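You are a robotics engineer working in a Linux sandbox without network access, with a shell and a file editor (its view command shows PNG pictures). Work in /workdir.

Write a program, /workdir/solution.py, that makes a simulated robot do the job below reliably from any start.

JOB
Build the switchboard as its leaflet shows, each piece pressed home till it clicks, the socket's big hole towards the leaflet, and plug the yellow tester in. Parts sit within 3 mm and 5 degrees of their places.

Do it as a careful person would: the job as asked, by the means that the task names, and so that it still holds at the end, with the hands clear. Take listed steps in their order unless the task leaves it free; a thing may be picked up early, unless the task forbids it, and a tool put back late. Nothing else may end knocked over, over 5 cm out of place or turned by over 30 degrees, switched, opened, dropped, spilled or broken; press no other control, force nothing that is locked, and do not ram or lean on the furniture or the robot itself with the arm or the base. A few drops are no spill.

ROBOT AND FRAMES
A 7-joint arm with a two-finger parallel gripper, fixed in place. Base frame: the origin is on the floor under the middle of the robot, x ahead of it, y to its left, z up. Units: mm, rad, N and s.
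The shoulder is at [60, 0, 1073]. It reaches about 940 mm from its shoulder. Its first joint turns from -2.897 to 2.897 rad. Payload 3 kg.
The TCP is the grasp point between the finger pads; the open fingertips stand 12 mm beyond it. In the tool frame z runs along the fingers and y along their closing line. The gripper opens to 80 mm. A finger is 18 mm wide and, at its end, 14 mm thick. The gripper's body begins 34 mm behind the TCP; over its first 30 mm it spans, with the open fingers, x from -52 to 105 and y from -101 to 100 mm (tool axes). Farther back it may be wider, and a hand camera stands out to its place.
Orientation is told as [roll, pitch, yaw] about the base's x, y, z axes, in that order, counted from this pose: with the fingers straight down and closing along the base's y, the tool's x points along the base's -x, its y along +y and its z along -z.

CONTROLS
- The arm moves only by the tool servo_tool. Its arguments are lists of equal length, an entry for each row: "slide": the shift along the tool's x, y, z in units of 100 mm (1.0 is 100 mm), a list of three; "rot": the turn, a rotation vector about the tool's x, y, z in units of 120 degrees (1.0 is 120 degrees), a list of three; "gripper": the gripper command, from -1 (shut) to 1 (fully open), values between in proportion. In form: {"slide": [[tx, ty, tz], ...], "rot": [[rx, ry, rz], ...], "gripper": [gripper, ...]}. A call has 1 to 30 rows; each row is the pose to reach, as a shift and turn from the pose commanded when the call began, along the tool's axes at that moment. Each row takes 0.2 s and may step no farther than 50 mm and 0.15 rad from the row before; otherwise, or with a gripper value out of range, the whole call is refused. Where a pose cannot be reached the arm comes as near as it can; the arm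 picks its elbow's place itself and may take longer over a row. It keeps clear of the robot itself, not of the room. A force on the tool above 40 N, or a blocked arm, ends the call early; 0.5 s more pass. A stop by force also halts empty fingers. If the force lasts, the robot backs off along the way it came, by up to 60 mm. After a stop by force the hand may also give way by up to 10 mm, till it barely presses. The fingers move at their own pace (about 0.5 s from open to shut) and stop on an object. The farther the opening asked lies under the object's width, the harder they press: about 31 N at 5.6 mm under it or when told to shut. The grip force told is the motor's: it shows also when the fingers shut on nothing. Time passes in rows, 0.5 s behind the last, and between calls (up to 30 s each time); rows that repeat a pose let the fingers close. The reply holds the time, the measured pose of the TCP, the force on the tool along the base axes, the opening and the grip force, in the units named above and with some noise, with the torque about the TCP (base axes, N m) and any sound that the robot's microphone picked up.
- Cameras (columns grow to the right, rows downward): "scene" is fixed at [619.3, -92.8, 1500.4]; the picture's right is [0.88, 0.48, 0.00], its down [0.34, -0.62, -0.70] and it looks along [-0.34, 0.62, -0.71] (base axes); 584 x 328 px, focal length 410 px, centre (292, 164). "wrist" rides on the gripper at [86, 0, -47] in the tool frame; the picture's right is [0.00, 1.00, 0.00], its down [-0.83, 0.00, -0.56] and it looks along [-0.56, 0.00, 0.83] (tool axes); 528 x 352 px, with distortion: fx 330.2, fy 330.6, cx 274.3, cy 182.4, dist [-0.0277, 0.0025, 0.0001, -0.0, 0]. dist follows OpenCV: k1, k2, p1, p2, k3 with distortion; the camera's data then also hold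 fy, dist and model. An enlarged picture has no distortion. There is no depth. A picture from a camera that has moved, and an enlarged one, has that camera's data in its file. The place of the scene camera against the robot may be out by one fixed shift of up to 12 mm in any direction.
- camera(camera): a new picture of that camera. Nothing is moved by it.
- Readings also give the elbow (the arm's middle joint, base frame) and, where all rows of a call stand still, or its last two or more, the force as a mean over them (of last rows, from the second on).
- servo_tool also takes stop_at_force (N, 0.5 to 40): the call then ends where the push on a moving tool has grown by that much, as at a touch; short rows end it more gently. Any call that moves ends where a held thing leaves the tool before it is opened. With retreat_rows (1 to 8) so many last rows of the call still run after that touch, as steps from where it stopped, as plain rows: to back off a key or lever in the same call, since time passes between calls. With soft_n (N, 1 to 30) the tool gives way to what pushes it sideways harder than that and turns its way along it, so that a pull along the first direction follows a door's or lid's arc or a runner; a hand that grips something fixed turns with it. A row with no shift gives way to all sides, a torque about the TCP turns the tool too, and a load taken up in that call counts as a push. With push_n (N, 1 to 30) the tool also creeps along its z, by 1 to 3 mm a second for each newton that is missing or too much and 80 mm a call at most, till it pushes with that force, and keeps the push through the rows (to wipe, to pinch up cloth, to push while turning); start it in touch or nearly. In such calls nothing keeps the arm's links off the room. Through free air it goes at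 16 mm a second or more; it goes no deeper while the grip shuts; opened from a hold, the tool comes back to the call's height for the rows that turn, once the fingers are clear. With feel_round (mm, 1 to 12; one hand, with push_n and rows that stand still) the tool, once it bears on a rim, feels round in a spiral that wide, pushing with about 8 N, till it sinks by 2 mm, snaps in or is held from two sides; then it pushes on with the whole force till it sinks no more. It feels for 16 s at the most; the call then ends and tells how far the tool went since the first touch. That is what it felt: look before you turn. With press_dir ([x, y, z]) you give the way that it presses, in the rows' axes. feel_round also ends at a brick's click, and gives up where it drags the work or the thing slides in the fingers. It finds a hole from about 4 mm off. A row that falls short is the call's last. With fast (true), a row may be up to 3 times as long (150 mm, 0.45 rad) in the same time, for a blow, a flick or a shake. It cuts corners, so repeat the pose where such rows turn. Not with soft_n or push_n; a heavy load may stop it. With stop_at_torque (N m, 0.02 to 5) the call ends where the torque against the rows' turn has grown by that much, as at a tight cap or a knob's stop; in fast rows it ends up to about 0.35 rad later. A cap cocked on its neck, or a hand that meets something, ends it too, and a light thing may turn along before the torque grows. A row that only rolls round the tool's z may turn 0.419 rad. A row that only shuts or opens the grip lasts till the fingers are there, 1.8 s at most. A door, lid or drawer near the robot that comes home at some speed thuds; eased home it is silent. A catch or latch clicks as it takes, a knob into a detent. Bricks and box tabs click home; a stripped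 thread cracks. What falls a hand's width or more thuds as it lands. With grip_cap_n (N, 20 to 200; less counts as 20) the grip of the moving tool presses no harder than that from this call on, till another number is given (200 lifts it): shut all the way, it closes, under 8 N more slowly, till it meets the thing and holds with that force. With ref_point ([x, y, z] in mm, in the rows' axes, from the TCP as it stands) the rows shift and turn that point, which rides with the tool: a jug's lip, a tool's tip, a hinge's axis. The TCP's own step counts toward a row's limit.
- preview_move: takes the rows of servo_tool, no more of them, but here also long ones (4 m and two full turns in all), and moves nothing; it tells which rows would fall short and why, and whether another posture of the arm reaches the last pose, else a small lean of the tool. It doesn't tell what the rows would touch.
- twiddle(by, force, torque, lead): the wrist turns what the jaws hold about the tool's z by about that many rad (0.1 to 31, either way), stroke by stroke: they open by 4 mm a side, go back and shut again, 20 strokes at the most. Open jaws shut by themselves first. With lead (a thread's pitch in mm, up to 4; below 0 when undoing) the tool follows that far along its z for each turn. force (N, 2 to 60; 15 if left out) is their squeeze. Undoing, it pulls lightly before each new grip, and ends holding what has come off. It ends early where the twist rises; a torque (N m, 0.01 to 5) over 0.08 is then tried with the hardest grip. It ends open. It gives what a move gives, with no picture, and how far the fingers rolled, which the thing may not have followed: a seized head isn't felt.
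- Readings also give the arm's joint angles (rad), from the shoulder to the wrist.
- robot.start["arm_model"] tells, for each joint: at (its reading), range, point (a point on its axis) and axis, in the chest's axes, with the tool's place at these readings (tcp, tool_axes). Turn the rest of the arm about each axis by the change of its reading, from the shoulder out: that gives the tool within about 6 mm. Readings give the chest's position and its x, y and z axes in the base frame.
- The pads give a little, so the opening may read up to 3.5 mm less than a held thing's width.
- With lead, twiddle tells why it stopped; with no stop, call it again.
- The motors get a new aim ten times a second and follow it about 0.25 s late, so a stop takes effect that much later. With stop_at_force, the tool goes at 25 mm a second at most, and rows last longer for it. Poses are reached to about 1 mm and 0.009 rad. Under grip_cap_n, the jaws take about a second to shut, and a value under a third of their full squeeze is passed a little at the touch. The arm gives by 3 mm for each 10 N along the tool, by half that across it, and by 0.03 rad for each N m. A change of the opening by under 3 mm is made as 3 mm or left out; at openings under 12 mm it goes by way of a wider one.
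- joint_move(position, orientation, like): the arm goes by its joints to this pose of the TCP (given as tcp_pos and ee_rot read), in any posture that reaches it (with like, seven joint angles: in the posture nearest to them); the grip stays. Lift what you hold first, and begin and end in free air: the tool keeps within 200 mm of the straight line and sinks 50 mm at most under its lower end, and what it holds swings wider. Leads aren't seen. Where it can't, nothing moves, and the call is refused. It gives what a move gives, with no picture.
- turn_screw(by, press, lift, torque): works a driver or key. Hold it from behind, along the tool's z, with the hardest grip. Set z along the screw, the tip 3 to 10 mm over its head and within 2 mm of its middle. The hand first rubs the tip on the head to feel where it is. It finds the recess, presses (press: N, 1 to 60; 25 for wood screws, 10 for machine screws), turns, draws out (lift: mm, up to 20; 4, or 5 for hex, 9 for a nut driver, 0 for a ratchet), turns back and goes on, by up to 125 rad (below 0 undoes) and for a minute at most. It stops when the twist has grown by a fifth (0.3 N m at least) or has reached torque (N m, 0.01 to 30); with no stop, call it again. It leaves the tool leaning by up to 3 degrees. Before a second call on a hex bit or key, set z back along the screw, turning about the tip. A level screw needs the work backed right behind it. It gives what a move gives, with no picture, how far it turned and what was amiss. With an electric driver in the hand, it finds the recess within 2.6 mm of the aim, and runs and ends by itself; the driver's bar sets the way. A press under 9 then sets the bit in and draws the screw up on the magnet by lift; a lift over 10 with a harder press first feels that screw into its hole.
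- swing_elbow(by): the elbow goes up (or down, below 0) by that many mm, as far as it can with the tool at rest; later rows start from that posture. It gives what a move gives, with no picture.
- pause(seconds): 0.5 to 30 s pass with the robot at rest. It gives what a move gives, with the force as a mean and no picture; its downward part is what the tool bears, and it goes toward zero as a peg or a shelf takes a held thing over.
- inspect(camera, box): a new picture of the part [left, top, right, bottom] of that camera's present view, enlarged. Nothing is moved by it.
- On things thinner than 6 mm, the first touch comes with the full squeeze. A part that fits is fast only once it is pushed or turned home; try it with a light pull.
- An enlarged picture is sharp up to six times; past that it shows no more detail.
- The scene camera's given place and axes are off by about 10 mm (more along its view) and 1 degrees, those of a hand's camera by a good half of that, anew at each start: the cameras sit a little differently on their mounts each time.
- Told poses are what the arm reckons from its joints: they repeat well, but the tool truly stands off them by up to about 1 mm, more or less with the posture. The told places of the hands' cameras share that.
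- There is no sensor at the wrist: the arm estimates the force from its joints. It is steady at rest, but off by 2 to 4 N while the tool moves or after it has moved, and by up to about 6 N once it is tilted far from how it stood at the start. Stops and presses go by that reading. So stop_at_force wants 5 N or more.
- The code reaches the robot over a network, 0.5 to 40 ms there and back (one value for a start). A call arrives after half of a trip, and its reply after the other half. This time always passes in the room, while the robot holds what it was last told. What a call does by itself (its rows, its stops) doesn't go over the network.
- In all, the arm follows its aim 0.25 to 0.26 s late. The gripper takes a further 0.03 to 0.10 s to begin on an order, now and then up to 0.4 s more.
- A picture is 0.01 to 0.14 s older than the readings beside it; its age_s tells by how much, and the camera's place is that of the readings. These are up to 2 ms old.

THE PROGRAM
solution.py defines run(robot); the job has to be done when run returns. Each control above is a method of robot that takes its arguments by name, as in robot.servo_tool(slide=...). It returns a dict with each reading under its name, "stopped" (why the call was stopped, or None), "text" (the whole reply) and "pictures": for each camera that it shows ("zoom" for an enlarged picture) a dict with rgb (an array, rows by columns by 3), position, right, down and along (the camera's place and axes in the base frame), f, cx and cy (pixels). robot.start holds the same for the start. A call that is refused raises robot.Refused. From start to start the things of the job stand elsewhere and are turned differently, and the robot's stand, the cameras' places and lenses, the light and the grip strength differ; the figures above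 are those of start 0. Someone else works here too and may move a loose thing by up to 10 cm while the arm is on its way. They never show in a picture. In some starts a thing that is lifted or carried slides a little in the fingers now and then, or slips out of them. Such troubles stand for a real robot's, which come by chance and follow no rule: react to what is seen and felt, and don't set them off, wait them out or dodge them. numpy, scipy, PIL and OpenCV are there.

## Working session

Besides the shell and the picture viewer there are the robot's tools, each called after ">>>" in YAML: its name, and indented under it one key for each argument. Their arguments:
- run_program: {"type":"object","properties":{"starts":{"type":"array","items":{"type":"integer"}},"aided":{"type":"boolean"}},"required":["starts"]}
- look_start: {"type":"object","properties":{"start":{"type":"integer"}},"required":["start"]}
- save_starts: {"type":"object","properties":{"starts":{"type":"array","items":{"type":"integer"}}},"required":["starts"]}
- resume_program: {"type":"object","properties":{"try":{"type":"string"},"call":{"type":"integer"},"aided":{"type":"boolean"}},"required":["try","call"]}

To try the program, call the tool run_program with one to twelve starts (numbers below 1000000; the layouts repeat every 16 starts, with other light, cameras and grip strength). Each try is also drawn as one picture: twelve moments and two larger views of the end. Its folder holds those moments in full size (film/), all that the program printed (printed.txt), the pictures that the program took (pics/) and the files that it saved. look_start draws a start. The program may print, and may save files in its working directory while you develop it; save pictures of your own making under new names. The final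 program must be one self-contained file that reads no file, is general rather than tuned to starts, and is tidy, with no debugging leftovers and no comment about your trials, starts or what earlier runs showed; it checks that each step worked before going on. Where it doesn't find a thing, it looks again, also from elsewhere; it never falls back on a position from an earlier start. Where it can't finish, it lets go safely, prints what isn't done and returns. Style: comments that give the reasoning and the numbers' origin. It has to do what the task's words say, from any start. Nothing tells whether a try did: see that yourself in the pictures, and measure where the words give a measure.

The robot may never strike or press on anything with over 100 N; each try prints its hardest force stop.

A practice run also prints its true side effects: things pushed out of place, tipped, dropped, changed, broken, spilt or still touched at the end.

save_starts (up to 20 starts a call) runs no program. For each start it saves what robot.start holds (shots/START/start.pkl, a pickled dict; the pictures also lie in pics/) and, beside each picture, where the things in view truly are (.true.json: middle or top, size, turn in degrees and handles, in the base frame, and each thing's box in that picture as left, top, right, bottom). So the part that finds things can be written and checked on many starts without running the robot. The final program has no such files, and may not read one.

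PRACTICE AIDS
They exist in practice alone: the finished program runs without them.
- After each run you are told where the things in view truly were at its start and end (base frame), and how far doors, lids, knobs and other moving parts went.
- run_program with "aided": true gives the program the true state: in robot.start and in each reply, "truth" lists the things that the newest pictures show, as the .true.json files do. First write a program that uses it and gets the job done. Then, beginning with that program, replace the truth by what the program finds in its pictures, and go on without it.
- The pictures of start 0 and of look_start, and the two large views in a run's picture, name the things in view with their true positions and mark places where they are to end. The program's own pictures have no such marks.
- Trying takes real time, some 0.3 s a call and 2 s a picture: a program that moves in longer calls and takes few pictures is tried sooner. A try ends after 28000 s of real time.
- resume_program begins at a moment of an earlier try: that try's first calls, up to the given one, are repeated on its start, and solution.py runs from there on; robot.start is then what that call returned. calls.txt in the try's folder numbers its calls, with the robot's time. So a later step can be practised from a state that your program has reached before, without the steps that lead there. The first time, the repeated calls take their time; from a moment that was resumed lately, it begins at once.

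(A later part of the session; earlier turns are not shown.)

```bash
cd /workdir; cat src/k_handle.py src/l_job.py
```

```text
# ======================================================================
# Handling
# ======================================================================
class Handler:
    """Picks, sets down and mounts parts; every step is checked, and raises Trouble if it failed."""
    HOVER = 45.0            # from here the camera has the part in the middle of its picture
    PUSH = 30.0             # the firmest push that a push fit is said to need
    NUDGE = 20.0            # a push with a run-up overshoots by a third; this keeps it under the 40 N stop
    RUB = 10.0              # just over the 8 N with which the hand feels round for a hole
    # How far a part hangs over its seat for the last look: just clear of all it has to enter.
    LAST_LOOK = {GRID: 12.0, COVER: 24.0, TESTER: 28.0}
    # Nearer to its seat than this a part has entered it, and stays there when it is let go.
    ENTERED = {GRID: 3.5, COVER: 5.0, TESTER: 12.0}
    # Openings at which both fingertips bear on a part's rim and on no button or lamp, and that rim's height.
    PRESS_ON = {GRID: (50.0, GRID_TOP), COVER: (55.0, COVER.high[2]), TESTER: (22.0, TESTER_TOP)}
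    HOME = 1.0              # what the arm can be off by; a part that stands no higher is home

    def __init__(self, hand, pilot, eyes):
        self.hand, self.pilot, self.eyes = hand, pilot, eyes
        self.held = self.grip = self.hold = None        # the part, its pinch and its pose in tool axes
        self.taken_at = None                            # the tool pose at which it was taken up
        self.aim = None                                 # the tool pose that the present step works at
        self.claimed = 0                                # the clicks that the mounted parts account for
        self.exposed = None                             # the mounted part that was worked on last

    @property
    def scene(self):
        return self.eyes.scene

    @property
    def clicked(self):
        return self.hand.clicks > self.claimed

    def rise(self, height):
        self.pilot.go(raised(self.hand.T, height), step=10)

    def pick(self, part, grip):
        """Take the part up; tells False, having touched nothing, if it lies otherwise than was thought."""
        hand, pilot = self.hand, self.pilot
        pilot.terrain, self.aim = self.scene.terrain(), grip.tool(part.T)
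        hand.set_opening(grip.opening)
        pilot.travel(grip.tool(part.T, self.HOVER))
        if not self.eyes.confirm(part):
            if part.examined:
                raise Trouble(f'the {part.name} is not where it was')
            self.eyes.recheck(part)
            return False
        above, tool = grip.tool(part.T, grip.depth + 6), grip.tool(part.T)
        if hand.feel(above, 4) < 2.5:
            hand.settle(above)
            hand.feel(tool)
        if apart(hand.T, tool)[0] > 2.5:
            raise Trouble(f'the hand met something on the way to the {part.name}')
        hand.set_opening(grip.width - 10)       # twice what the full squeeze needs
        self.held, self.grip, self.taken_at, part.lost_at = part, grip, tool, None
        self.hold = shift(y=-(inv(hand.T) @ tool)[1, 3]) @ inv(hand.T) @ part.T       # the jaws centre it
        if not self.grips_well():
            self.release()
            raise Trouble(f'the fingers missed the {part.name}')
        pilot.terrain, pilot.load = self.scene.terrain([part]), apply(self.hold, part.shape.points)
        if hand.feel(pose(grip.tool(part.T, 35)[:3, 3] - tool[:3, 3]) @ hand.T, 5, 15) > 5:
            raise Trouble(f'the {part.name} is caught, or has slipped')
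        self.check_grip()
        self.check_board()
        return True

    def grips_well(self):
        """The pads give, so a held part reads up to 3.5 mm thinner than it is."""
        return -4 < self.hand.opening - self.grip.width < 2.5

    def check_grip(self):
        if not self.grips_well():
            raise Trouble(f'the {self.held.name} is not properly in the fingers')

    def check_board(self):
        """If something was heard to come off, it is the part that was worked on last."""
        part = self.exposed
        if part and self.hand.clicks < self.claimed:
            part.mounted, part.presses, self.claimed = False, 0, self.hand.clicks
            raise Trouble(f'the {part.name} has come off again')

    def release(self):
        part = self.held
        part.T, part.examined = self.hand.T @ self.hold, False
        self.hand.set_opening(self.grip.opening)
        self.held, self.pilot.load = None, np.zeros((0, 3))
        self.rise(self.HOVER)

    def _fit_held(self, view):
        """Between flat pads a part can only slide, and turn about the closing line; a round one also rolls.

        One picture tells such moves badly from each other. So the part is taken to be where it was
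        gripped, or else to have slid the way its weight pulled, unless that is clearly not so.
        """
        tool, shape = self.hand.T, self.held.shape
        rolls, play = ((0, -0.2, 0.2), 0.1) if shape is TESTER else ((0,), 0.03)

        def fitted(hold, axes=LEVEL, across=0.7, along=0.7, twist=0.015):
            fit = Fit(shape, tool @ hold, (across, 0.15, along, play, twist, play), (tool @ axes)[:3, :3])
            fit_edges([fit], [view], (3, 1.5, 1, 0.6))
            return fit

        def merit(fit):
            return fit.shown * (fit.support - 0.3)

        fit = fitted(self.hold)
        if fit.support < 0.6:
            pulls = [turn('y', np.arctan2(-T[2, 0], -T[2, 2])) for T in (self.taken_at, tool)]
            slid = max((fitted(pose(way * axes[:3, 2]) @ self.hold, axes, along=2)
                        for axes in pulls for way in (2, 4.5, 7, 10)), key=merit)
            if slid.support > fit.support + 0.1 and merit(slid) > merit(fit):
                fit = slid
        if fit.support < 0.35:
            slides = (0, -4, 4, -10, 10)
            moved = max((fitted(shift(x, 0, z) @ turn('y', angle) @ self.hold @ turn('z', roll), LEVEL, 4, 4, 0.12)
                         for x, z, angle, roll in itertools.product(slides, slides, (0, -0.15, 0.15, -0.4, 0.4), rolls)),
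                        key=merit)
            if moved.support > 0.55:
                fit = fitted(inv(tool) @ moved.T)
        return fit

    def look_in_hand(self, target=None):
        """Measure how the part sits in the fingers; with a target on the board, also the board's
        pose in the same picture, so that the camera's errors cancel. Gives the board's pose."""
        hand, scene, part = self.hand, self.scene, self.held
        self.check_grip()
        poses = [hand.T @ self.hold] + ([] if target is None else [target])
        view = self.eyes.picture(np.vstack([apply(T, part.shape.corners) for T in poses]), 15)
        fits = [self._fit_held(view)]
        if target is not None:
            fits.append(Fit(scene.built(), scene.board, (1, 1, 0.7, 0.003, 0.003, 0.005)))
        fit_edges(fits, [view], (2, 1.2, 0.8, 0.6), lens=hand.lens)
        hand.lens.error = hand.lens.expected.copy()
        if fits[0].support < 0.3:
            raise Trouble(f'the {part.name} has shifted in the fingers')
        self.hold = inv(hand.T) @ fits[0].T
        self.pilot.load = apply(self.hold, part.shape.points)
        return fits[-1].T

    def has_room(self, T):
        """Whether the hand can bring the held part to T; the part may sit otherwise than was planned."""
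        tool, terrain = T @ inv(self.hold), self.pilot.terrain
        return (terrain.room(HAND_SKIN, tool) >= 1.5 and terrain.lowest(HAND.corners, tool) >= 1
                and self.pilot.posture(tool) is not None)

    def lower(self, goal, slack):
        """Lower the held part till it touches, at most `slack` mm over its goal, and let it go."""
        part = self.held
        if self.hand.feel(raised(goal, -2) @ inv(self.hold), 1.2, 5) > slack + 2:
            raise Trouble(f'the {part.name} met something on its way to the table')
        self.release()
        part.T = landed(part.shape, part.T, self.scene.table[2, 3])

    def set_down(self, goal, planned):
        """Set the held part down, righted from the planned tool pose as far as the hand has room to."""
        self.aim = planned
        self.pilot.travel(raised(planned, 30))
        self.look_in_hand()
        for share in (1, 0.5, 0):
            T = between(planned @ self.hold, goal, share)
            T = raised(T, -self.pilot.terrain.lowest(self.held.shape.corners, T))
            if self.has_room(T):
                self.hand.settle(raised(T @ inv(self.hold), 12))
                return self.lower(T, 6)
        raise Trouble(f'the {self.held.name} has turned too far in the fingers')

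    def insert(self, tool):
        """Lower the held part towards the tool pose at which it is home; tells whether it has entered its seat."""
        hand, shape = self.hand, self.held.shape
        entered = tool[2, 3] + self.ENTERED.get(shape, 9.0)
        hand.feel(raised(tool, -1), 1.5)
        self.check_grip()
        touch = hand.T[2, 3]
        deepest = hand.press(self.RUB, feel_round=3)[2, 3] if touch > entered else -np.inf
        if deepest < touch - 2 and not self.clicked:
            deepest = hand.press(self.NUDGE, soft_n=3)[2, 3]
        if shape is TESTER:
            self.exposed = next(part for part in self.scene.parts if part.shape is SOCKET)
            # With only its big pin in, it is turned about that pin till the small ones drop in too.
            # Their tips find a hole from 1.2 mm off, which is 3 degrees.
            x, y, _, length = PINS[0]
            hole, start = apply(tool @ self.hold, (x, y, 0)), raised(hand.T, 1)
            for angle in deg([3, -3, 6, -6, 9, -9, 12, -12]):
                goal = pose(hole) @ turn('z', angle) @ pose(-hole) @ start
                if entered < deepest < tool[2, 3] + length - 3 and self.has_room(goal @ self.hold):
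                    hand.line(goal)
                    deepest = hand.press(self.NUDGE, soft_n=3)[2, 3]
        return self.clicked or deepest < entered

    def mount(self, seat):
        """Bring the held part into its seat and press it home."""
        hand, part = self.hand, self.held
        on_board = inv(self.scene.board) @ seat
        lift = self.LAST_LOOK.get(part.shape, 36.0)
        self.aim = seat @ inv(self.hold)
        self.pilot.travel(raised(self.aim, lift))
        for _ in range(3):
            hand.settle(raised(seat, lift) @ inv(self.hold))
            seat = self.look_in_hand(seat) @ on_board
            if not self.has_room(seat):
                raise Trouble(f'the {part.name} has turned too far in the fingers')
            tool = seat @ inv(self.hold)
            hand.settle(raised(tool, lift - 4))
            if part.shape is COVER:
                # The inner finger stops just short of the modules; the cover drops the rest of the way.
                fingers = apply(tool, self.grip.points())
                hand.feel(raised(tool, self.pilot.terrain.sunk(fingers) + 0.7), 1.5, 5)
                self.check_grip()
                break
            if self.insert(tool):
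                break
            hand.line(raised(hand.T, 16), 1, soft_n=3)      # a stiff pull could wedge the part and lift its seat out
            self.rise(tool[2, 3] + lift - hand.T[2, 3])
        else:
            raise Trouble(f'the {part.name} does not go in')
        self.release()
        part.T, part.presses = seat, 0
        if not self.clicked or part.shape is TESTER:
            self.press_home(part, seat)
        self.done(part, self.scene.board @ on_board)

    def done(self, part, seat):
        part.T, part.mounted, self.exposed, self.claimed = seat, True, part, self.hand.clicks

    def press_home(self, part, seat):
        """Press a part that lies in its seat with the fingertips. One that stays silent only counts
        as home the second time, when it has been looked at in between."""
        hand, pilot = self.hand, self.pilot
        straddle, height = self.PRESS_ON.get(part.shape, (37.0, FLANGE[1]))
        pilot.terrain = self.scene.terrain()
        tool = pilot.either_way(seat @ shift(z=height + TIP) @ DOWN)
        part.presses += 1
        hand.set_opening(straddle)
        pilot.travel(raised(tool, 30))
        hand.settle(raised(tool, 18))
        if hand.feel(raised(tool, -1), 1.5) > 5 and part.shape is COVER:
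            hand.press(self.RUB, feel_round=3)      # a rail has caught on the modules' ends; rub it off them
        proud = hand.press(self.PUSH)[2, 3] - tool[2, 3]
        self.rise(self.HOVER)
        if not (proud < 3 * self.HOME if self.clicked else -2 * self.HOME < proud < self.HOME and part.presses > 1):
            raise Trouble(f'the {part.name} does not click home')
        self.done(part, seat)

    def shove(self, shove):
        """Shift a part over the table with the shut fingers, and look where it has got to."""
        hand, pilot, part, tool = self.hand, self.pilot, shove.part, shove.tool
        pilot.terrain, self.aim = self.scene.terrain(), tool
        hand.set_opening(0)
        pilot.travel(raised(tool, self.HOVER))
        part.shoves += 1
        goal, slack = (raised(tool, -4), 8) if shove.on_top else (tool, 2)
        if hand.feel(goal, 2, 5) > slack:
            raise Trouble(f'the hand met something on the way to the {part.name}')
        if shove.on_top:
            hand.line(raised(hand.T, -2))       # some 7 N, by how the arm gives
        start, ahead = hand.T, unit(shove.way)
        hand.feel(pose(shove.way + shove.GAP * ahead) @ start, 3, 12)
        moved = (hand.T - start)[:3, 3] * [1, 1, 0]
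        hand.line(pose(2 * (UP if shove.on_top else -ahead)) @ hand.T)
        self.rise(self.HOVER)
        part.T = pose((0.5 if shove.on_top else 0.9) * moved) @ part.T      # it slips or rolls under the fingers
        self.eyes.recheck(part)

    def back_out(self):
        """After trouble: get clear, and lay what is still in the fingers on a free part of the table."""
        hand, pilot, part = self.hand, self.pilot, self.held
        hand.feel(raised(hand.T, self.HOVER), 5, 20)
        if part is None:
            return
        if hand.opening < hand.asked + 1.5:     # the jaws have shut on nothing
            part.lost_at, self.held, pilot.load = hand.T[:3, 3], None, np.zeros((0, 3))
            return
        planner, G = Planner(pilot, self.scene, part, pilot.terrain), inv(self.hold)
        stances = [planner.stance(self.grip, G, rank)[1] for rank in planner.stances()]
        for stance in stances + [pose(R=(T @ self.hold)[:3, :3]) for T in (hand.T, DOWN)]:
            goal = None if stance is None else planner.lay(self.grip, G, stance, hand.T[:3, 3])[1]
            if goal is not None:
                self.aim = goal @ G
                pilot.travel(raised(self.aim, 30))
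                self.lower(goal, 22)        # it may hang otherwise than is known
                return
        raise Trouble(f'there is no room to put the {part.name} down')

    def let_go(self):
        """The last resort: lower what is held till it touches, and leave it there."""
        hand = self.hand
        if self.held is not None:
            hand.feel(raised(hand.T, self.scene.table[2, 3] + TIP - hand.T[2, 3]), 5)
            hand.set_opening(self.grip.opening)
        hand.feel(raised(hand.T, self.HOVER), 5, 20)


# ======================================================================
# The job
# ======================================================================
class Job:
    """Decides what to do next, from the scene as it is known."""
    AWKWARD = 4.0           # a pick that costs more has under 4.5 mm of room and a poor hold
    RISKY = 7.0             # and here next to no room; only then is a shove the surer way
    MOST_STEPS = 70         # ten parts, at the worst shoved, turned twice and mounted, and as many mishaps
    MOST_TROUBLES = 5       # in a row

    def __init__(self, robot):
        self.hand = Hand(robot)
        self.pilot = Pilot(self.hand)
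        self.eyes = Surveyor(self.hand, self.pilot)
        self.handler = Handler(self.hand, self.pilot, self.eyes)
        self.made_way = collections.Counter()       # steps taken with one part for the sake of another
        # A picture that shows nothing of what is sought can also leave a fit without data.
        self.mishaps = (Trouble, robot.Refused, ValueError, IndexError, cv2.error)

    @property
    def scene(self):
        return self.eyes.scene

    def loose(self):
        return [part for part in self.scene.parts if not part.mounted and part.T is not None]

    def planner(self, part, without=(), extra=()):
        return Planner(self.pilot, self.scene, part, self.scene.terrain([part, *without], extra))

    def must_go_early(self, part):
        """Whether the growing board would run into the part, or bar the hand from it."""
        scene = self.scene
        x, y, z = np.abs(apply(inv(scene.table) @ part.T, part.shape.points)).T
        # The tester is lifted last, and would catch under the cover's overhang from any height.
        if ((x < COVER.high[0] + 4) & (y < COVER.high[1] + 4) & ((z > BOX_HEIGHT - 6) | (part.shape is TESTER))).any():
            return True
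        board = [(other.shape, scene.board @ other.seat) for other in scene.parts[:scene.parts.index(part)]]
        later = self.planner(part, self.loose(), board).ease()
        return later > self.RISKY or (later > self.AWKWARD and later > self.planner(part, self.loose()).ease() + 1)

    def in_seat(self, part):
        """The seat pose that the part lies in without being home, if it does."""
        for seat in self.scene.seats(part):
            x, y, z = (inv(seat) @ part.T)[:3, 3]
            if np.hypot(x, y) < 2.5 and z < 12 and apart(seat, part.T)[1] < 0.15:
                return seat
        return None

    def choose(self, part, may_mount, waiting=()):
        """The next step for the part, or for a neighbour that is in its way, as a function to call."""
        if part.shape is TESTER and not part.examined:      # how it has rolled shows only close up
            return lambda: self.eyes.recheck(part)
        planner = self.planner(part)
        ease = planner.ease()
        move = planner.move(may_mount)
        if move is None or ease > self.AWKWARD:
            shove = planner.shove(ease) if part.shape not in REST_HEIGHT and (move is None or ease > self.RISKY) else None
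            limit = shove.cost if shove else ease if move else np.inf
            relief = {other: 1.5 + self.planner(part, [other]).ease() for other in self.loose()
                      if other not in (part, *waiting) and other.shape not in REST_HEIGHT and self.made_way[other, part] < 6
                      and np.linalg.norm(other.middle - part.middle) < part.shape.radius + 100}
            for other in sorted(relief, key=relief.get):
                step = relief[other] < limit and self.choose(other, False, (*waiting, part))
                if step:
                    self.made_way[other, part] += 1
                    return step
            if shove:
                return lambda: self.handler.shove(shove) if part.examined else self.eyes.recheck(part)
        return move and (lambda: self.carry_out(move))

    def carry_out(self, move):
        planned = move.goal @ inv(move.part.T) @ move.grip.tool(move.part.T)
        if not self.handler.pick(move.part, move.grip):
            return
        if move.mounts:
            self.handler.mount(move.goal)
        else:
            self.handler.set_down(move.goal, planned)

    def next_step(self):
        self.handler.check_board()
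        part = self.undone()[0]
        if part.shape in (GRID, COVER):
            for other in self.loose():
                step = other.shape not in REST_HEIGHT and self.must_go_early(other) and self.choose(other, False)
                if step:
                    return step
        if part.T is None:
            raise Trouble(f'the {part.name} is not to be seen')
        seat = self.in_seat(part)
        if seat is not None and part.presses < 2:
            return lambda: self.handler.press_home(part, seat)
        step = self.choose(part, True)
        if not step and part.examined:
            raise Trouble(f'there is no way to take the {part.name}')
        return step or (lambda: self.eyes.recheck(part))

    def undone(self):
        return [part for part in (self.scene.parts if self.scene else kit()) if not part.mounted]

    def work(self):
        """Step by step; after any trouble the hand gets clear and the table is looked at anew."""
        troubles = 0            # since the last step that went well
        for _ in range(self.MOST_STEPS):
            if not self.undone() or troubles > self.MOST_TROUBLES:
                return
            try:
                if not self.eyes.ready:
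                    self.eyes.first_look(troubles)
                elif troubles:
                    self.handler.back_out()
                    self.eyes.survey(troubles - 1)
                self.handler.aim = None
                self.next_step()()
                troubles = 0
            except self.mishaps as trouble:
                print('Looking again:', trouble)
                troubles += 1
                if self.handler.aim is not None:
                    self.scene.setbacks.append(self.handler.aim)

    def withdraw(self):
        """Put down what is still held, and lift the hand clear."""
        try:
            self.handler.back_out()
        except self.mishaps:
            self.handler.let_go()

    def report(self):
        if self.undone():
            return 'Not done: ' + ', '.join(part.name for part in self.undone())
        with contextlib.suppress(*self.mishaps):
            if self.eyes.looks_built():
                return 'The switchboard is built.'
        return 'All parts were pressed home, but the last look could not confirm it.'


def run(robot):
    job = Job(robot)
    try:
        job.work()
    finally:
        job.withdraw()
        print(job.report())
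```

```bash
cd /workdir; cat src/a_geom.py src/b_shapes.py src/c_fit.py
```

```text
import collections
import contextlib
import itertools
import cv2
import numpy as np
from scipy import ndimage
from scipy.linalg import block_diag
from scipy.optimize import least_squares
from scipy.spatial import ConvexHull
from scipy.spatial.transform import Rotation

# ======================================================================
# Poses: 4 x 4 matrices, lengths in mm
# ======================================================================
UP = np.array([0.0, 0.0, 1.0])
deg = np.radians


def pose(p=(0, 0, 0), R=None):
    T = np.eye(4)
    T[:3, 3] = p
    if R is not None:
        T[:3, :3] = R
    return T


def shift(x=0.0, y=0.0, z=0.0):
    return pose((x, y, z))


def turn(axis, angle):
    """A turn about the axis 'x', 'y' or 'z'."""
    i, j = {'x': (1, 2), 'y': (2, 0), 'z': (0, 1)}[axis]
    T = np.eye(4)
    T[i, i] = T[j, j] = np.cos(angle)
    T[j, i] = np.sin(angle)
    T[i, j] = -T[j, i]
    return T


def rotmat(rotvec):
    return cv2.Rodrigues(np.array(rotvec, float))[0]


def rotvec(R):
    return Rotation.from_matrix(R[:3, :3]).as_rotvec()


def inv(T):
    return pose(-T[:3, :3].T @ T[:3, 3], T[:3, :3].T)


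def apply(T, points):
    return np.asarray(points, float) @ T[:3, :3].T + T[:3, 3]


def raised(T, dz):
    return shift(z=dz) @ T


def unit(v):
    return v / (np.linalg.norm(v, axis=-1, keepdims=True) + 1e-12)


def angle_between(a, b):
    return float(np.arccos(np.clip(unit(a) @ unit(b), -1, 1)))


def apart(A, B):
    """Distance and angle between two poses."""
    cos = (np.trace(A[:3, :3].T @ B[:3, :3]) - 1) / 2
    return float(np.linalg.norm(A[:3, 3] - B[:3, 3])), float(np.arccos(np.clip(cos, -1, 1)))


def between(A, B, t):
    """The pose the fraction t of the straight way from A to B."""
    R = A[:3, :3] @ rotmat(t * rotvec(A[:3, :3].T @ B[:3, :3]))
    return pose(A[:3, 3] + t * (B[:3, 3] - A[:3, 3]), R)


def heading(v):
    return float(np.arctan2(v[1], v[0]))


def wrap(a):
    return (a + np.pi) % (2 * np.pi) - np.pi


# ======================================================================
# Shapes: unions of convex solids, used both for seeing and for planning
# ======================================================================
class Solid:
    """The convex hull of some corners, with one colour."""

    def __init__(self, corners, colour='white'):
        self.corners = np.array(corners, float)
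        self.colour = colour
        hull = ConvexHull(self.corners)
        eq = hull.equations
        self.planes = eq[np.unique(eq.round(4) + 0.0, axis=0, return_index=True)[1]]
        self.edges = []         # (end, end, normal, normal)
        for i, neighbours in enumerate(hull.neighbors):
            for j in neighbours:
                if j > i and eq[i, :3] @ eq[j, :3] < 0.9995:
                    a, b = np.intersect1d(hull.simplices[i], hull.simplices[j])
                    self.edges.append((self.corners[a], self.corners[b], eq[i, :3], eq[j, :3]))

    def moved(self, T):
        return Solid(apply(T, self.corners), self.colour)

    def distance(self, points):
        """A lower bound of the distance to the solid; below 0 inside it."""
        return (points @ self.planes[:, :3].T + self.planes[:, 3]).max(-1)

    def blocks(self, points, eye):
        """Whether the solid stands between each point and the eye."""
        d = points @ self.planes[:, :3].T + self.planes[:, 3] + 0.05
        rate = self.planes[:, :3] @ eye + self.planes[:, 3] + 0.05 - d
        t = -d / np.where(np.abs(rate) < 1e-9, 1e-9, rate)
        enter = np.where(rate < 0, t, 0).max(1)
        leave = np.where(rate >= 0, t, 1).min(1)
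        return np.maximum(enter, 0) < np.minimum(leave, 1)


def rect(hx, hy, z, x=0.0, y=0.0):
    return [(x - hx, y - hy, z), (x + hx, y - hy, z), (x + hx, y + hy, z), (x - hx, y + hy, z)]


def ring(r, z, x=0.0, y=0.0, n=16):
    return [(x + r * np.cos(a), y + r * np.sin(a), z) for a in np.arange(n) * 2 * np.pi / n]


def brick(x0, x1, y0, y1, z0, z1, colour='white'):
    return Solid(list(itertools.product((x0, x1), (y0, y1), (z0, z1))), colour)


def lathe(profile, colour, x=0.0, y=0.0, n=16):
    """A round solid about z from (radius, height) pairs."""
    return Solid([p for r, z in profile for p in ring(r, z, x, y, n)], colour)


def frame(hx, hy, wx, wy, z0, z1, colour):
    """A rectangular frame: outer half sizes hx, hy, window half sizes wx, wy."""
    return [brick(-hx, hx, -hy, -wy, z0, z1, colour), brick(-hx, hx, wy, hy, z0, z1, colour),
            brick(-hx, -wx, -wy, wy, z0, z1, colour), brick(wx, hx, -wy, wy, z0, z1, colour)]


class Shape:
    """Solids, and marks (outlines of holes on faces that look up, with their colour)."""

    def __init__(self, solids, marks=(), step=3.0):
        self.solids = sorted(solids, key=lambda solid: solid.corners[:, 2].mean())
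        self.marks = [(np.array(outline, float), colour) for outline, colour in marks]
        self.corners = np.vstack([s.corners for s in solids])
        self.low, self.high = self.corners.min(0), self.corners.max(0)
        self.middle = (self.low + self.high) / 2
        self.radius = float(np.linalg.norm(self.corners - self.middle, axis=1).max())
        half = (self.high - self.low) / 2
        self.arms = np.sqrt(half @ half - half ** 2)        # how far it stands out from each axis
        edges = [e for s in solids for e in s.edges]
        for outline, _ in self.marks:
            edges += [(a, b, UP, UP) for a, b in zip(outline, np.roll(outline, 1, 0))]
        rows = []
        for a, b, n1, n2 in edges:
            length = np.linalg.norm(b - a)
            n = max(1, int(round(length / step)))
            rows += [np.r_[a + (b - a) * (k + 0.5) / n, (b - a) / length, n1, n2, length / n]
                     for k in range(n)]
        rows = np.array(rows)
        p, n1, n2 = rows[:, 0:3], rows[:, 6:9], rows[:, 9:12]
        # Where two solids meet flush, the seam is no edge.
        buried1 = self.distance(p + 0.1 * n1 - 0.05 * n2) < 0
        buried2 = self.distance(p + 0.1 * n2 - 0.05 * n1) < 0
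        hollow = self.distance(p + 0.1 * (n1 + n2)) < 0
        rows = rows[np.where(buried1 | buried2, hollow & (buried1 ^ buried2), True)]
        self.points, self.tangents, self.n1, self.n2 = (rows[:, k:k + 3] for k in (0, 3, 6, 9))
        self.lengths = rows[:, 12]
        # Facets of a round face (under 35 degrees apart) only show as its outline.
        cos = (self.n1 * self.n2).sum(1)
        self.sharp = (cos < np.cos(deg(35))) | (cos > 0.9999)

    def distance(self, points):
        return np.min([s.distance(points) for s in self.solids], axis=0)

    def blocks(self, points, eye):
        return np.any([s.blocks(points, eye) for s in self.solids], axis=0)
# ======================================================================
# The kit. Sizes were measured in calibrated close-ups, to about 0.3 mm.
# In the board's frame the origin is the middle of the box's rim, x runs
# from the light switches to the socket and y points at the leaflet.
# ======================================================================
BOX_HEIGHT = 50.0               # the rim above the table
PITCH = 22.8                    # from one window of the grid to the next
GRID_TOP = 6.0
FLANGE = (22.3, 31.0)           # a module's face plate: lower and upper side above its foot
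PEGS = ((-106.0, 0.0), (106.0, 20.0))
# The socket's holes and the tester's pins: x, y, radius and length of the pin.
PINS = ((0.0, 12.4, 3.5, 20.6), (9.5, -9.8, 2.5, 14.9), (-9.5, -9.8, 2.5, 14.9))
TESTER_RADIUS, TESTER_TOP = 21.5, 28.0

BOX = Shape(frame(119, 42, 96, 38, -39, 0, 'white')
            + [brick(-96, 96, -38, 38, -39, -33, 'white'),
               brick(-135, 135, -54, 54, -BOX_HEIGHT, -39, 'brown')]
            + [lathe([(2.9, 0), (2.9, 3.2), (1.9, 4.3)], 'dark', x, y) for x, y in PEGS])
GRID = Shape(frame(119, 42, 90, 21.2, 0, GRID_TOP, 'dark')
             + [brick(x - 1.2, x + 1.2, -21.2, 21.2, 0, GRID_TOP, 'dark') for x in PITCH * np.arange(-3, 3)],
             [(rect(3.5, 3.5, GRID_TOP, x, y), 'hole') for x, y in PEGS])
COVER = Shape(frame(123, 46, 92.8, 23.5, 6, 12, 'brown') + frame(123, 46, 120, 43, 0, 6, 'brown'))
REST_HEIGHT = {GRID: 14.0, COVER: 6.0}      # the wooden rests that these two come on
TESTER_BODY = Shape([lathe([(20.5, 0), (TESTER_RADIUS, 1), (TESTER_RADIUS, 25), (18.5, TESTER_TOP)], 'yellow', n=32)], step=2)
TESTER = Shape(TESTER_BODY.solids
               + [lathe([(r - 0.9, -length), (r, 1.2 - length), (r, 0)], 'brass', x, y, 12)
                  for x, y, r, length in PINS]
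               + [lathe([(2.5, TESTER_TOP), (2.5, TESTER_TOP + 0.8)], 'glass', x, 8, 12) for x in (-10, 0, 10)],
               step=2)
PIN_BLOCK = Shape([brick(-24, 24, -24, 24, 0, 23, 'wood')],
                  [(ring(r + 0.8, 23, x, y), 'hole') for x, y, r, _ in PINS])


def module(half_width, colour, extras=(), marks=()):
    """A dark body with a chamfered foot under a face plate that is 45 mm long."""
    x, y = half_width - 1.35, 20.8
    body = Solid(rect(x - 2, y - 2, 0) + rect(x, y, 2.2) + rect(x, y, FLANGE[0]), 'dark')
    plate = brick(-half_width, half_width, -22.5, 22.5, *FLANGE, colour)
    return Shape([body, plate, *extras], marks, step=2)


def rocker(colour):
    """Two wedges that meet in a shallow V."""
    return [Solid([(x, v, z) for x in (-8.5, 8.5) for v, z in ((0, 31), (0, 32.4), (y, 31), (y, 34.7))], colour)
            for y in (-17, 17)]


def button(radius, colour):
    return [lathe([(radius, 31), (radius, 33.4), (radius - 0.8, 34.2)], colour)]


SWITCH = module(11.1, 'white', rocker('white'))
BELL = module(11.1, 'blue', button(7.3, 'white'))
BREAKER = module(11.1, 'dark', button(5, 'orange'))
LAMP = module(11.1, 'green', button(6, 'green'))
POWER = module(11.1, 'red', rocker('red'))
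SOCKET = module(22.5, 'white', marks=[(ring(r + 0.35, 31, x, y), 'hole') for x, y, r, _ in PINS])

MODULES = (SWITCH, BELL, BREAKER, LAMP, POWER, SOCKET)
# ======================================================================
# Fitting shapes to the edges in pictures
# ======================================================================
class Lens:
    """How a camera truly sits and focuses, relative to what is told of it."""

    def __init__(self):
        self.error = np.zeros(7)        # shift, turn (the camera's axes), relative focal length
        self.expected = np.zeros(7)
        self.spread = np.array([6, 6, 8, 0.012, 0.012, 0.012, 0.01])    # as stated: some 6 mm, half a degree

    def freeze(self):
        """After the calibration, about an eighth of the doubt is left."""
        self.expected, self.spread = self.error.copy(), self.spread / 8

    @property
    def offset(self):
        return pose(self.error[:3], rotmat(self.error[3:6]))


class View:
    """One picture without distortion; `screens` are the (shape, pose) pairs of the hand in it."""

    def __init__(self, picture, lens, screens=()):
        self.rgb = np.asarray(picture['rgb'])
        self.smooth = cv2.GaussianBlur(self.rgb.astype(np.float32), (0, 0), 0.9)
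        axes = np.column_stack([picture[k] for k in ('right', 'down', 'along')])
        self.told = pose(picture['position'], Rotation.from_matrix(axes).as_matrix())
        self.told_f = float(picture['f'])
        self.centre = np.array([picture['cx'], picture['cy']], float) - 0.5
        self.size = np.array(self.rgb.shape[1::-1])
        self.lens, self.screens = lens, list(screens)

    @property
    def T(self):
        return self.told @ self.lens.offset

    @property
    def eye(self):
        return self.T[:3, 3]

    @property
    def f(self):
        return self.told_f * (1 + self.lens.error[6])

    def project(self, points):
        c = apply(inv(self.T), points)
        return c[..., :2] / np.maximum(c[..., 2:], 1.0) * self.f + self.centre

    def scale(self, points):
        """Pixels per mm at the points."""
        return self.f / np.maximum(apply(inv(self.T), points)[..., 2], 1.0)

    def shows(self, points, border=0):
        uv = self.project(points)
        return ((uv >= border) & (uv <= self.size - 1 - border)).all(-1)

    def ray(self, uv):
        xy = (np.asarray(uv, float) - self.centre) / self.f
        return unit(np.concatenate([xy, np.ones_like(xy[..., :1])], -1) @ self.T[:3, :3].T)

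    def on_level(self, uv, z):
        """The points at height z that show at the pixels uv."""
        ray = self.ray(uv)
        return self.eye + ray * ((z - self.eye[2]) / np.minimum(ray[..., 2:], -1e-6))


def hidden(points, eye, things):
    """Which points are behind one of the (shape, pose) pairs, seen from the eye."""
    mask = np.zeros(len(points), bool)
    rays = unit(points - eye)
    for shape, T in things:
        middle = apply(T, shape.middle) - eye
        near = ~mask & (np.linalg.norm(np.cross(rays, middle), axis=1) < shape.radius)
        if near.any():
            back = inv(T)
            mask[near] = shape.blocks(apply(back, points[near]), apply(back, eye))
    return mask


def seen_edges(view, shape, T, others=()):
    """Indices of the shape's edge points that the view shows."""
    eye = apply(inv(T), view.eye)
    towards = unit(eye - shape.points)
    face1, face2 = (shape.n1 * towards).sum(1), (shape.n2 * towards).sum(1)
    keep = np.where(shape.sharp, np.maximum(face1, face2) > 0.02, face1 * face2 < 0)
    keep &= np.abs((shape.tangents * towards).sum(1)) < 0.95
    index = np.flatnonzero(keep & view.shows(apply(T, shape.points), 4))
    index = index[~shape.blocks(shape.points[index], eye)]
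    return index[~hidden(apply(T, shape.points[index]), view.eye, list(others) + view.screens)]


def edge_candidates(view, points, halves, reach):
    """Search across each edge piece (middle, half vector) for steps of colour.

    Gives the pixels, the normals, and the offsets (mm) and strengths of the three best steps.
    """
    uv = view.project(points)
    along = view.project(points + halves) - uv
    normal = unit(along[:, ::-1] * [1, -1])
    scale = view.scale(points)
    span = np.maximum(reach * scale, 2.0)
    n = int(np.clip(span.max() * 1.4, 4, 40))
    steps = np.linspace(-1, 1, 2 * n + 1)[None] * (span[:, None] + 1)
    taps = np.linspace(-0.8, 0.8, 5)
    grid = (uv[:, None, None] + steps[:, :, None, None] * normal[:, None, None]
            + taps[None, None, :, None] * along[:, None, None]).astype(np.float32)
    grid = grid.reshape(len(uv), -1, 2)
    profile = cv2.remap(view.smooth, grid[..., 0], grid[..., 1], cv2.INTER_LINEAR,
                        borderMode=cv2.BORDER_REPLICATE).reshape(len(uv), -1, 5, 3).mean(2)
    pitch = (steps[:, 1] - steps[:, 0])[:, None, None]
    slope = np.gradient(profile, axis=1) / pitch / (profile.mean((1, 2), keepdims=True) + 15)
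    grey = slope.mean(2, keepdims=True)
    # A change of hue counts more than one of brightness, which shadows make too.
    strength = np.sqrt(grey[..., 0] ** 2 + 6 * ((slope - grey) ** 2).mean(2))
    left, mid, right = strength[:, :-2], strength[:, 1:-1], strength[:, 2:]
    peaks = np.where((mid > left) & (mid >= right), mid, 0)
    exact = steps[:, 1:-1] + pitch[:, 0] * np.clip(
        0.5 * (right - left) / np.maximum(2 * mid - left - right, 1e-9), -0.5, 0.5)
    best = np.argsort(-peaks, axis=1)[:, :3]
    offsets = np.take_along_axis(exact, best, 1) / scale[:, None]
    return uv, normal, offsets, np.take_along_axis(peaks, best, 1)


class Fit:
    """A shape's pose that is being fitted; `spread` says how far it may stray from the guess
    (mm along and rad about the axes, about the shape's middle). The search may start elsewhere."""

    def __init__(self, shape, guess, spread, axes=np.eye(3), start=None):
        self.shape, self.guess, self.T = shape, guess, guess if start is None else start
        axes = block_diag(axes, axes)
        self.stiffness = axes / np.square(spread) @ axes.T
        self.support = 0.0      # share of the shown edges that lie on a step in the picture
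        self.shown = 0.0        # mm of edge that the pictures show

    def strayed(self):
        return np.r_[apply(self.T, self.shape.middle) - apply(self.guess, self.shape.middle),
                     rotvec(self.T[:3, :3] @ self.guess[:3, :3].T)]

    def nudge(self, step):
        middle = apply(self.T, self.shape.middle)
        self.T = pose(middle + step[:3], rotmat(step[3:])) @ pose(-middle) @ self.T


class Matches:
    """One shape's edge points in one view, with the steps found across them."""
    CLEAR_STEP = 0.02           # relative change per pixel; the grain gives about a quarter of it

    def __init__(self, view, fit, index, reach):
        self.view, self.fit, self.index = view, fit, index
        shape = fit.shape
        points = apply(fit.T, shape.points[index])
        halves = (shape.tangents[index] * shape.lengths[index, None] / 2) @ fit.T[:3, :3].T
        self.uv, self.normal, self.offsets, strength = edge_candidates(view, points, halves, reach)
        self.scale = view.scale(points)
        self.lengths = shape.lengths[index]
        self.clear = strength ** 2 / (strength ** 2 + self.CLEAR_STEP ** 2)
        self.trust = self.clear * np.sqrt(strength / (strength[:, :1] + 1e-9))

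    def residuals(self, width):
        """Distance (mm) to the likeliest step, and its weight."""
        now = self.view.project(apply(self.fit.T, self.fit.shape.points[self.index]))
        gaps = self.offsets - (((now - self.uv) * self.normal).sum(1) / self.scale)[:, None]
        width = np.maximum(width, 0.5 / self.scale)[:, None]
        weights = self.trust / (1 + (gaps / width) ** 2) ** 2
        best = weights.argmax(1)[:, None]
        return np.take_along_axis(gaps, best, 1)[:, 0], np.take_along_axis(weights, best, 1)[:, 0]

    def slopes(self):
        """How the residuals change with the shape's pose and with the lens's error."""
        T = self.view.T
        points = apply(self.fit.T, self.fit.shape.points[self.index])
        c = apply(inv(T), points)
        g = np.column_stack([self.normal, -(self.normal * c[:, :2]).sum(1) / c[:, 2]])
        world = g @ T[:3, :3].T
        arm = points - apply(self.fit.T, self.fit.shape.middle)
        return (np.hstack([world, np.cross(arm, world)]),
                np.column_stack([-g, -np.cross(c, g), (self.normal * c[:, :2]).sum(1)]))


def fit_edges(fits, views, reaches=(3.0, 1.5, 0.8), others=(), lens=None):
    """Move the shapes (and with `lens` the camera's mount) till their edges meet the pictures'.

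    Robust Gauss-Newton; the search across the edges narrows with each entry of `reaches` (mm).
    """
    n = 6 * len(fits)
    matches = []
    for reach in reaches:
        matches = []
        for view, (k, fit) in itertools.product(views, enumerate(fits)):
            rest = [(f.shape, f.T) for f in fits if f is not fit] + list(others)
            index = seen_edges(view, fit.shape, fit.T, rest)
            if len(index) >= 4:
                matches.append((k, Matches(view, fit, index, reach)))
        for width in reach * np.array([1.0, 0.7, 0.5, 0.35, 0.3]):
            H = block_diag(*[f.stiffness for f in fits], np.diag(lens.spread ** -2) if lens else np.eye(7))
            b = -H @ np.concatenate([f.strayed() for f in fits] + [lens.error - lens.expected if lens else np.zeros(7)])
            for k, m in matches:
                gaps, weights = m.residuals(width)
                J = np.zeros((len(gaps), n + 7))
                J[:, 6 * k:6 * k + 6], of_lens = m.slopes()
                if m.view.lens is lens:
                    J[:, n:] = of_lens
                weights = weights * m.lengths / 3 / np.maximum(2 * width, 1 / m.scale) ** 2
                H += J.T @ (J * weights[:, None])
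                b += J.T @ (weights * gaps)
            step = np.linalg.solve(H, b)
            for k, fit in enumerate(fits):
                fit.nudge(step[6 * k:6 * k + 6])
            if lens:
                lens.error += step[n:]
    for k, fit in enumerate(fits):
        own = [m for j, m in matches if j == k]
        fit.shown = sum(m.lengths.sum() for m in own)
        fit.support = sum(m.residuals(0.6)[1] @ m.lengths for m in own) / max(fit.shown, 1)
    return matches
```

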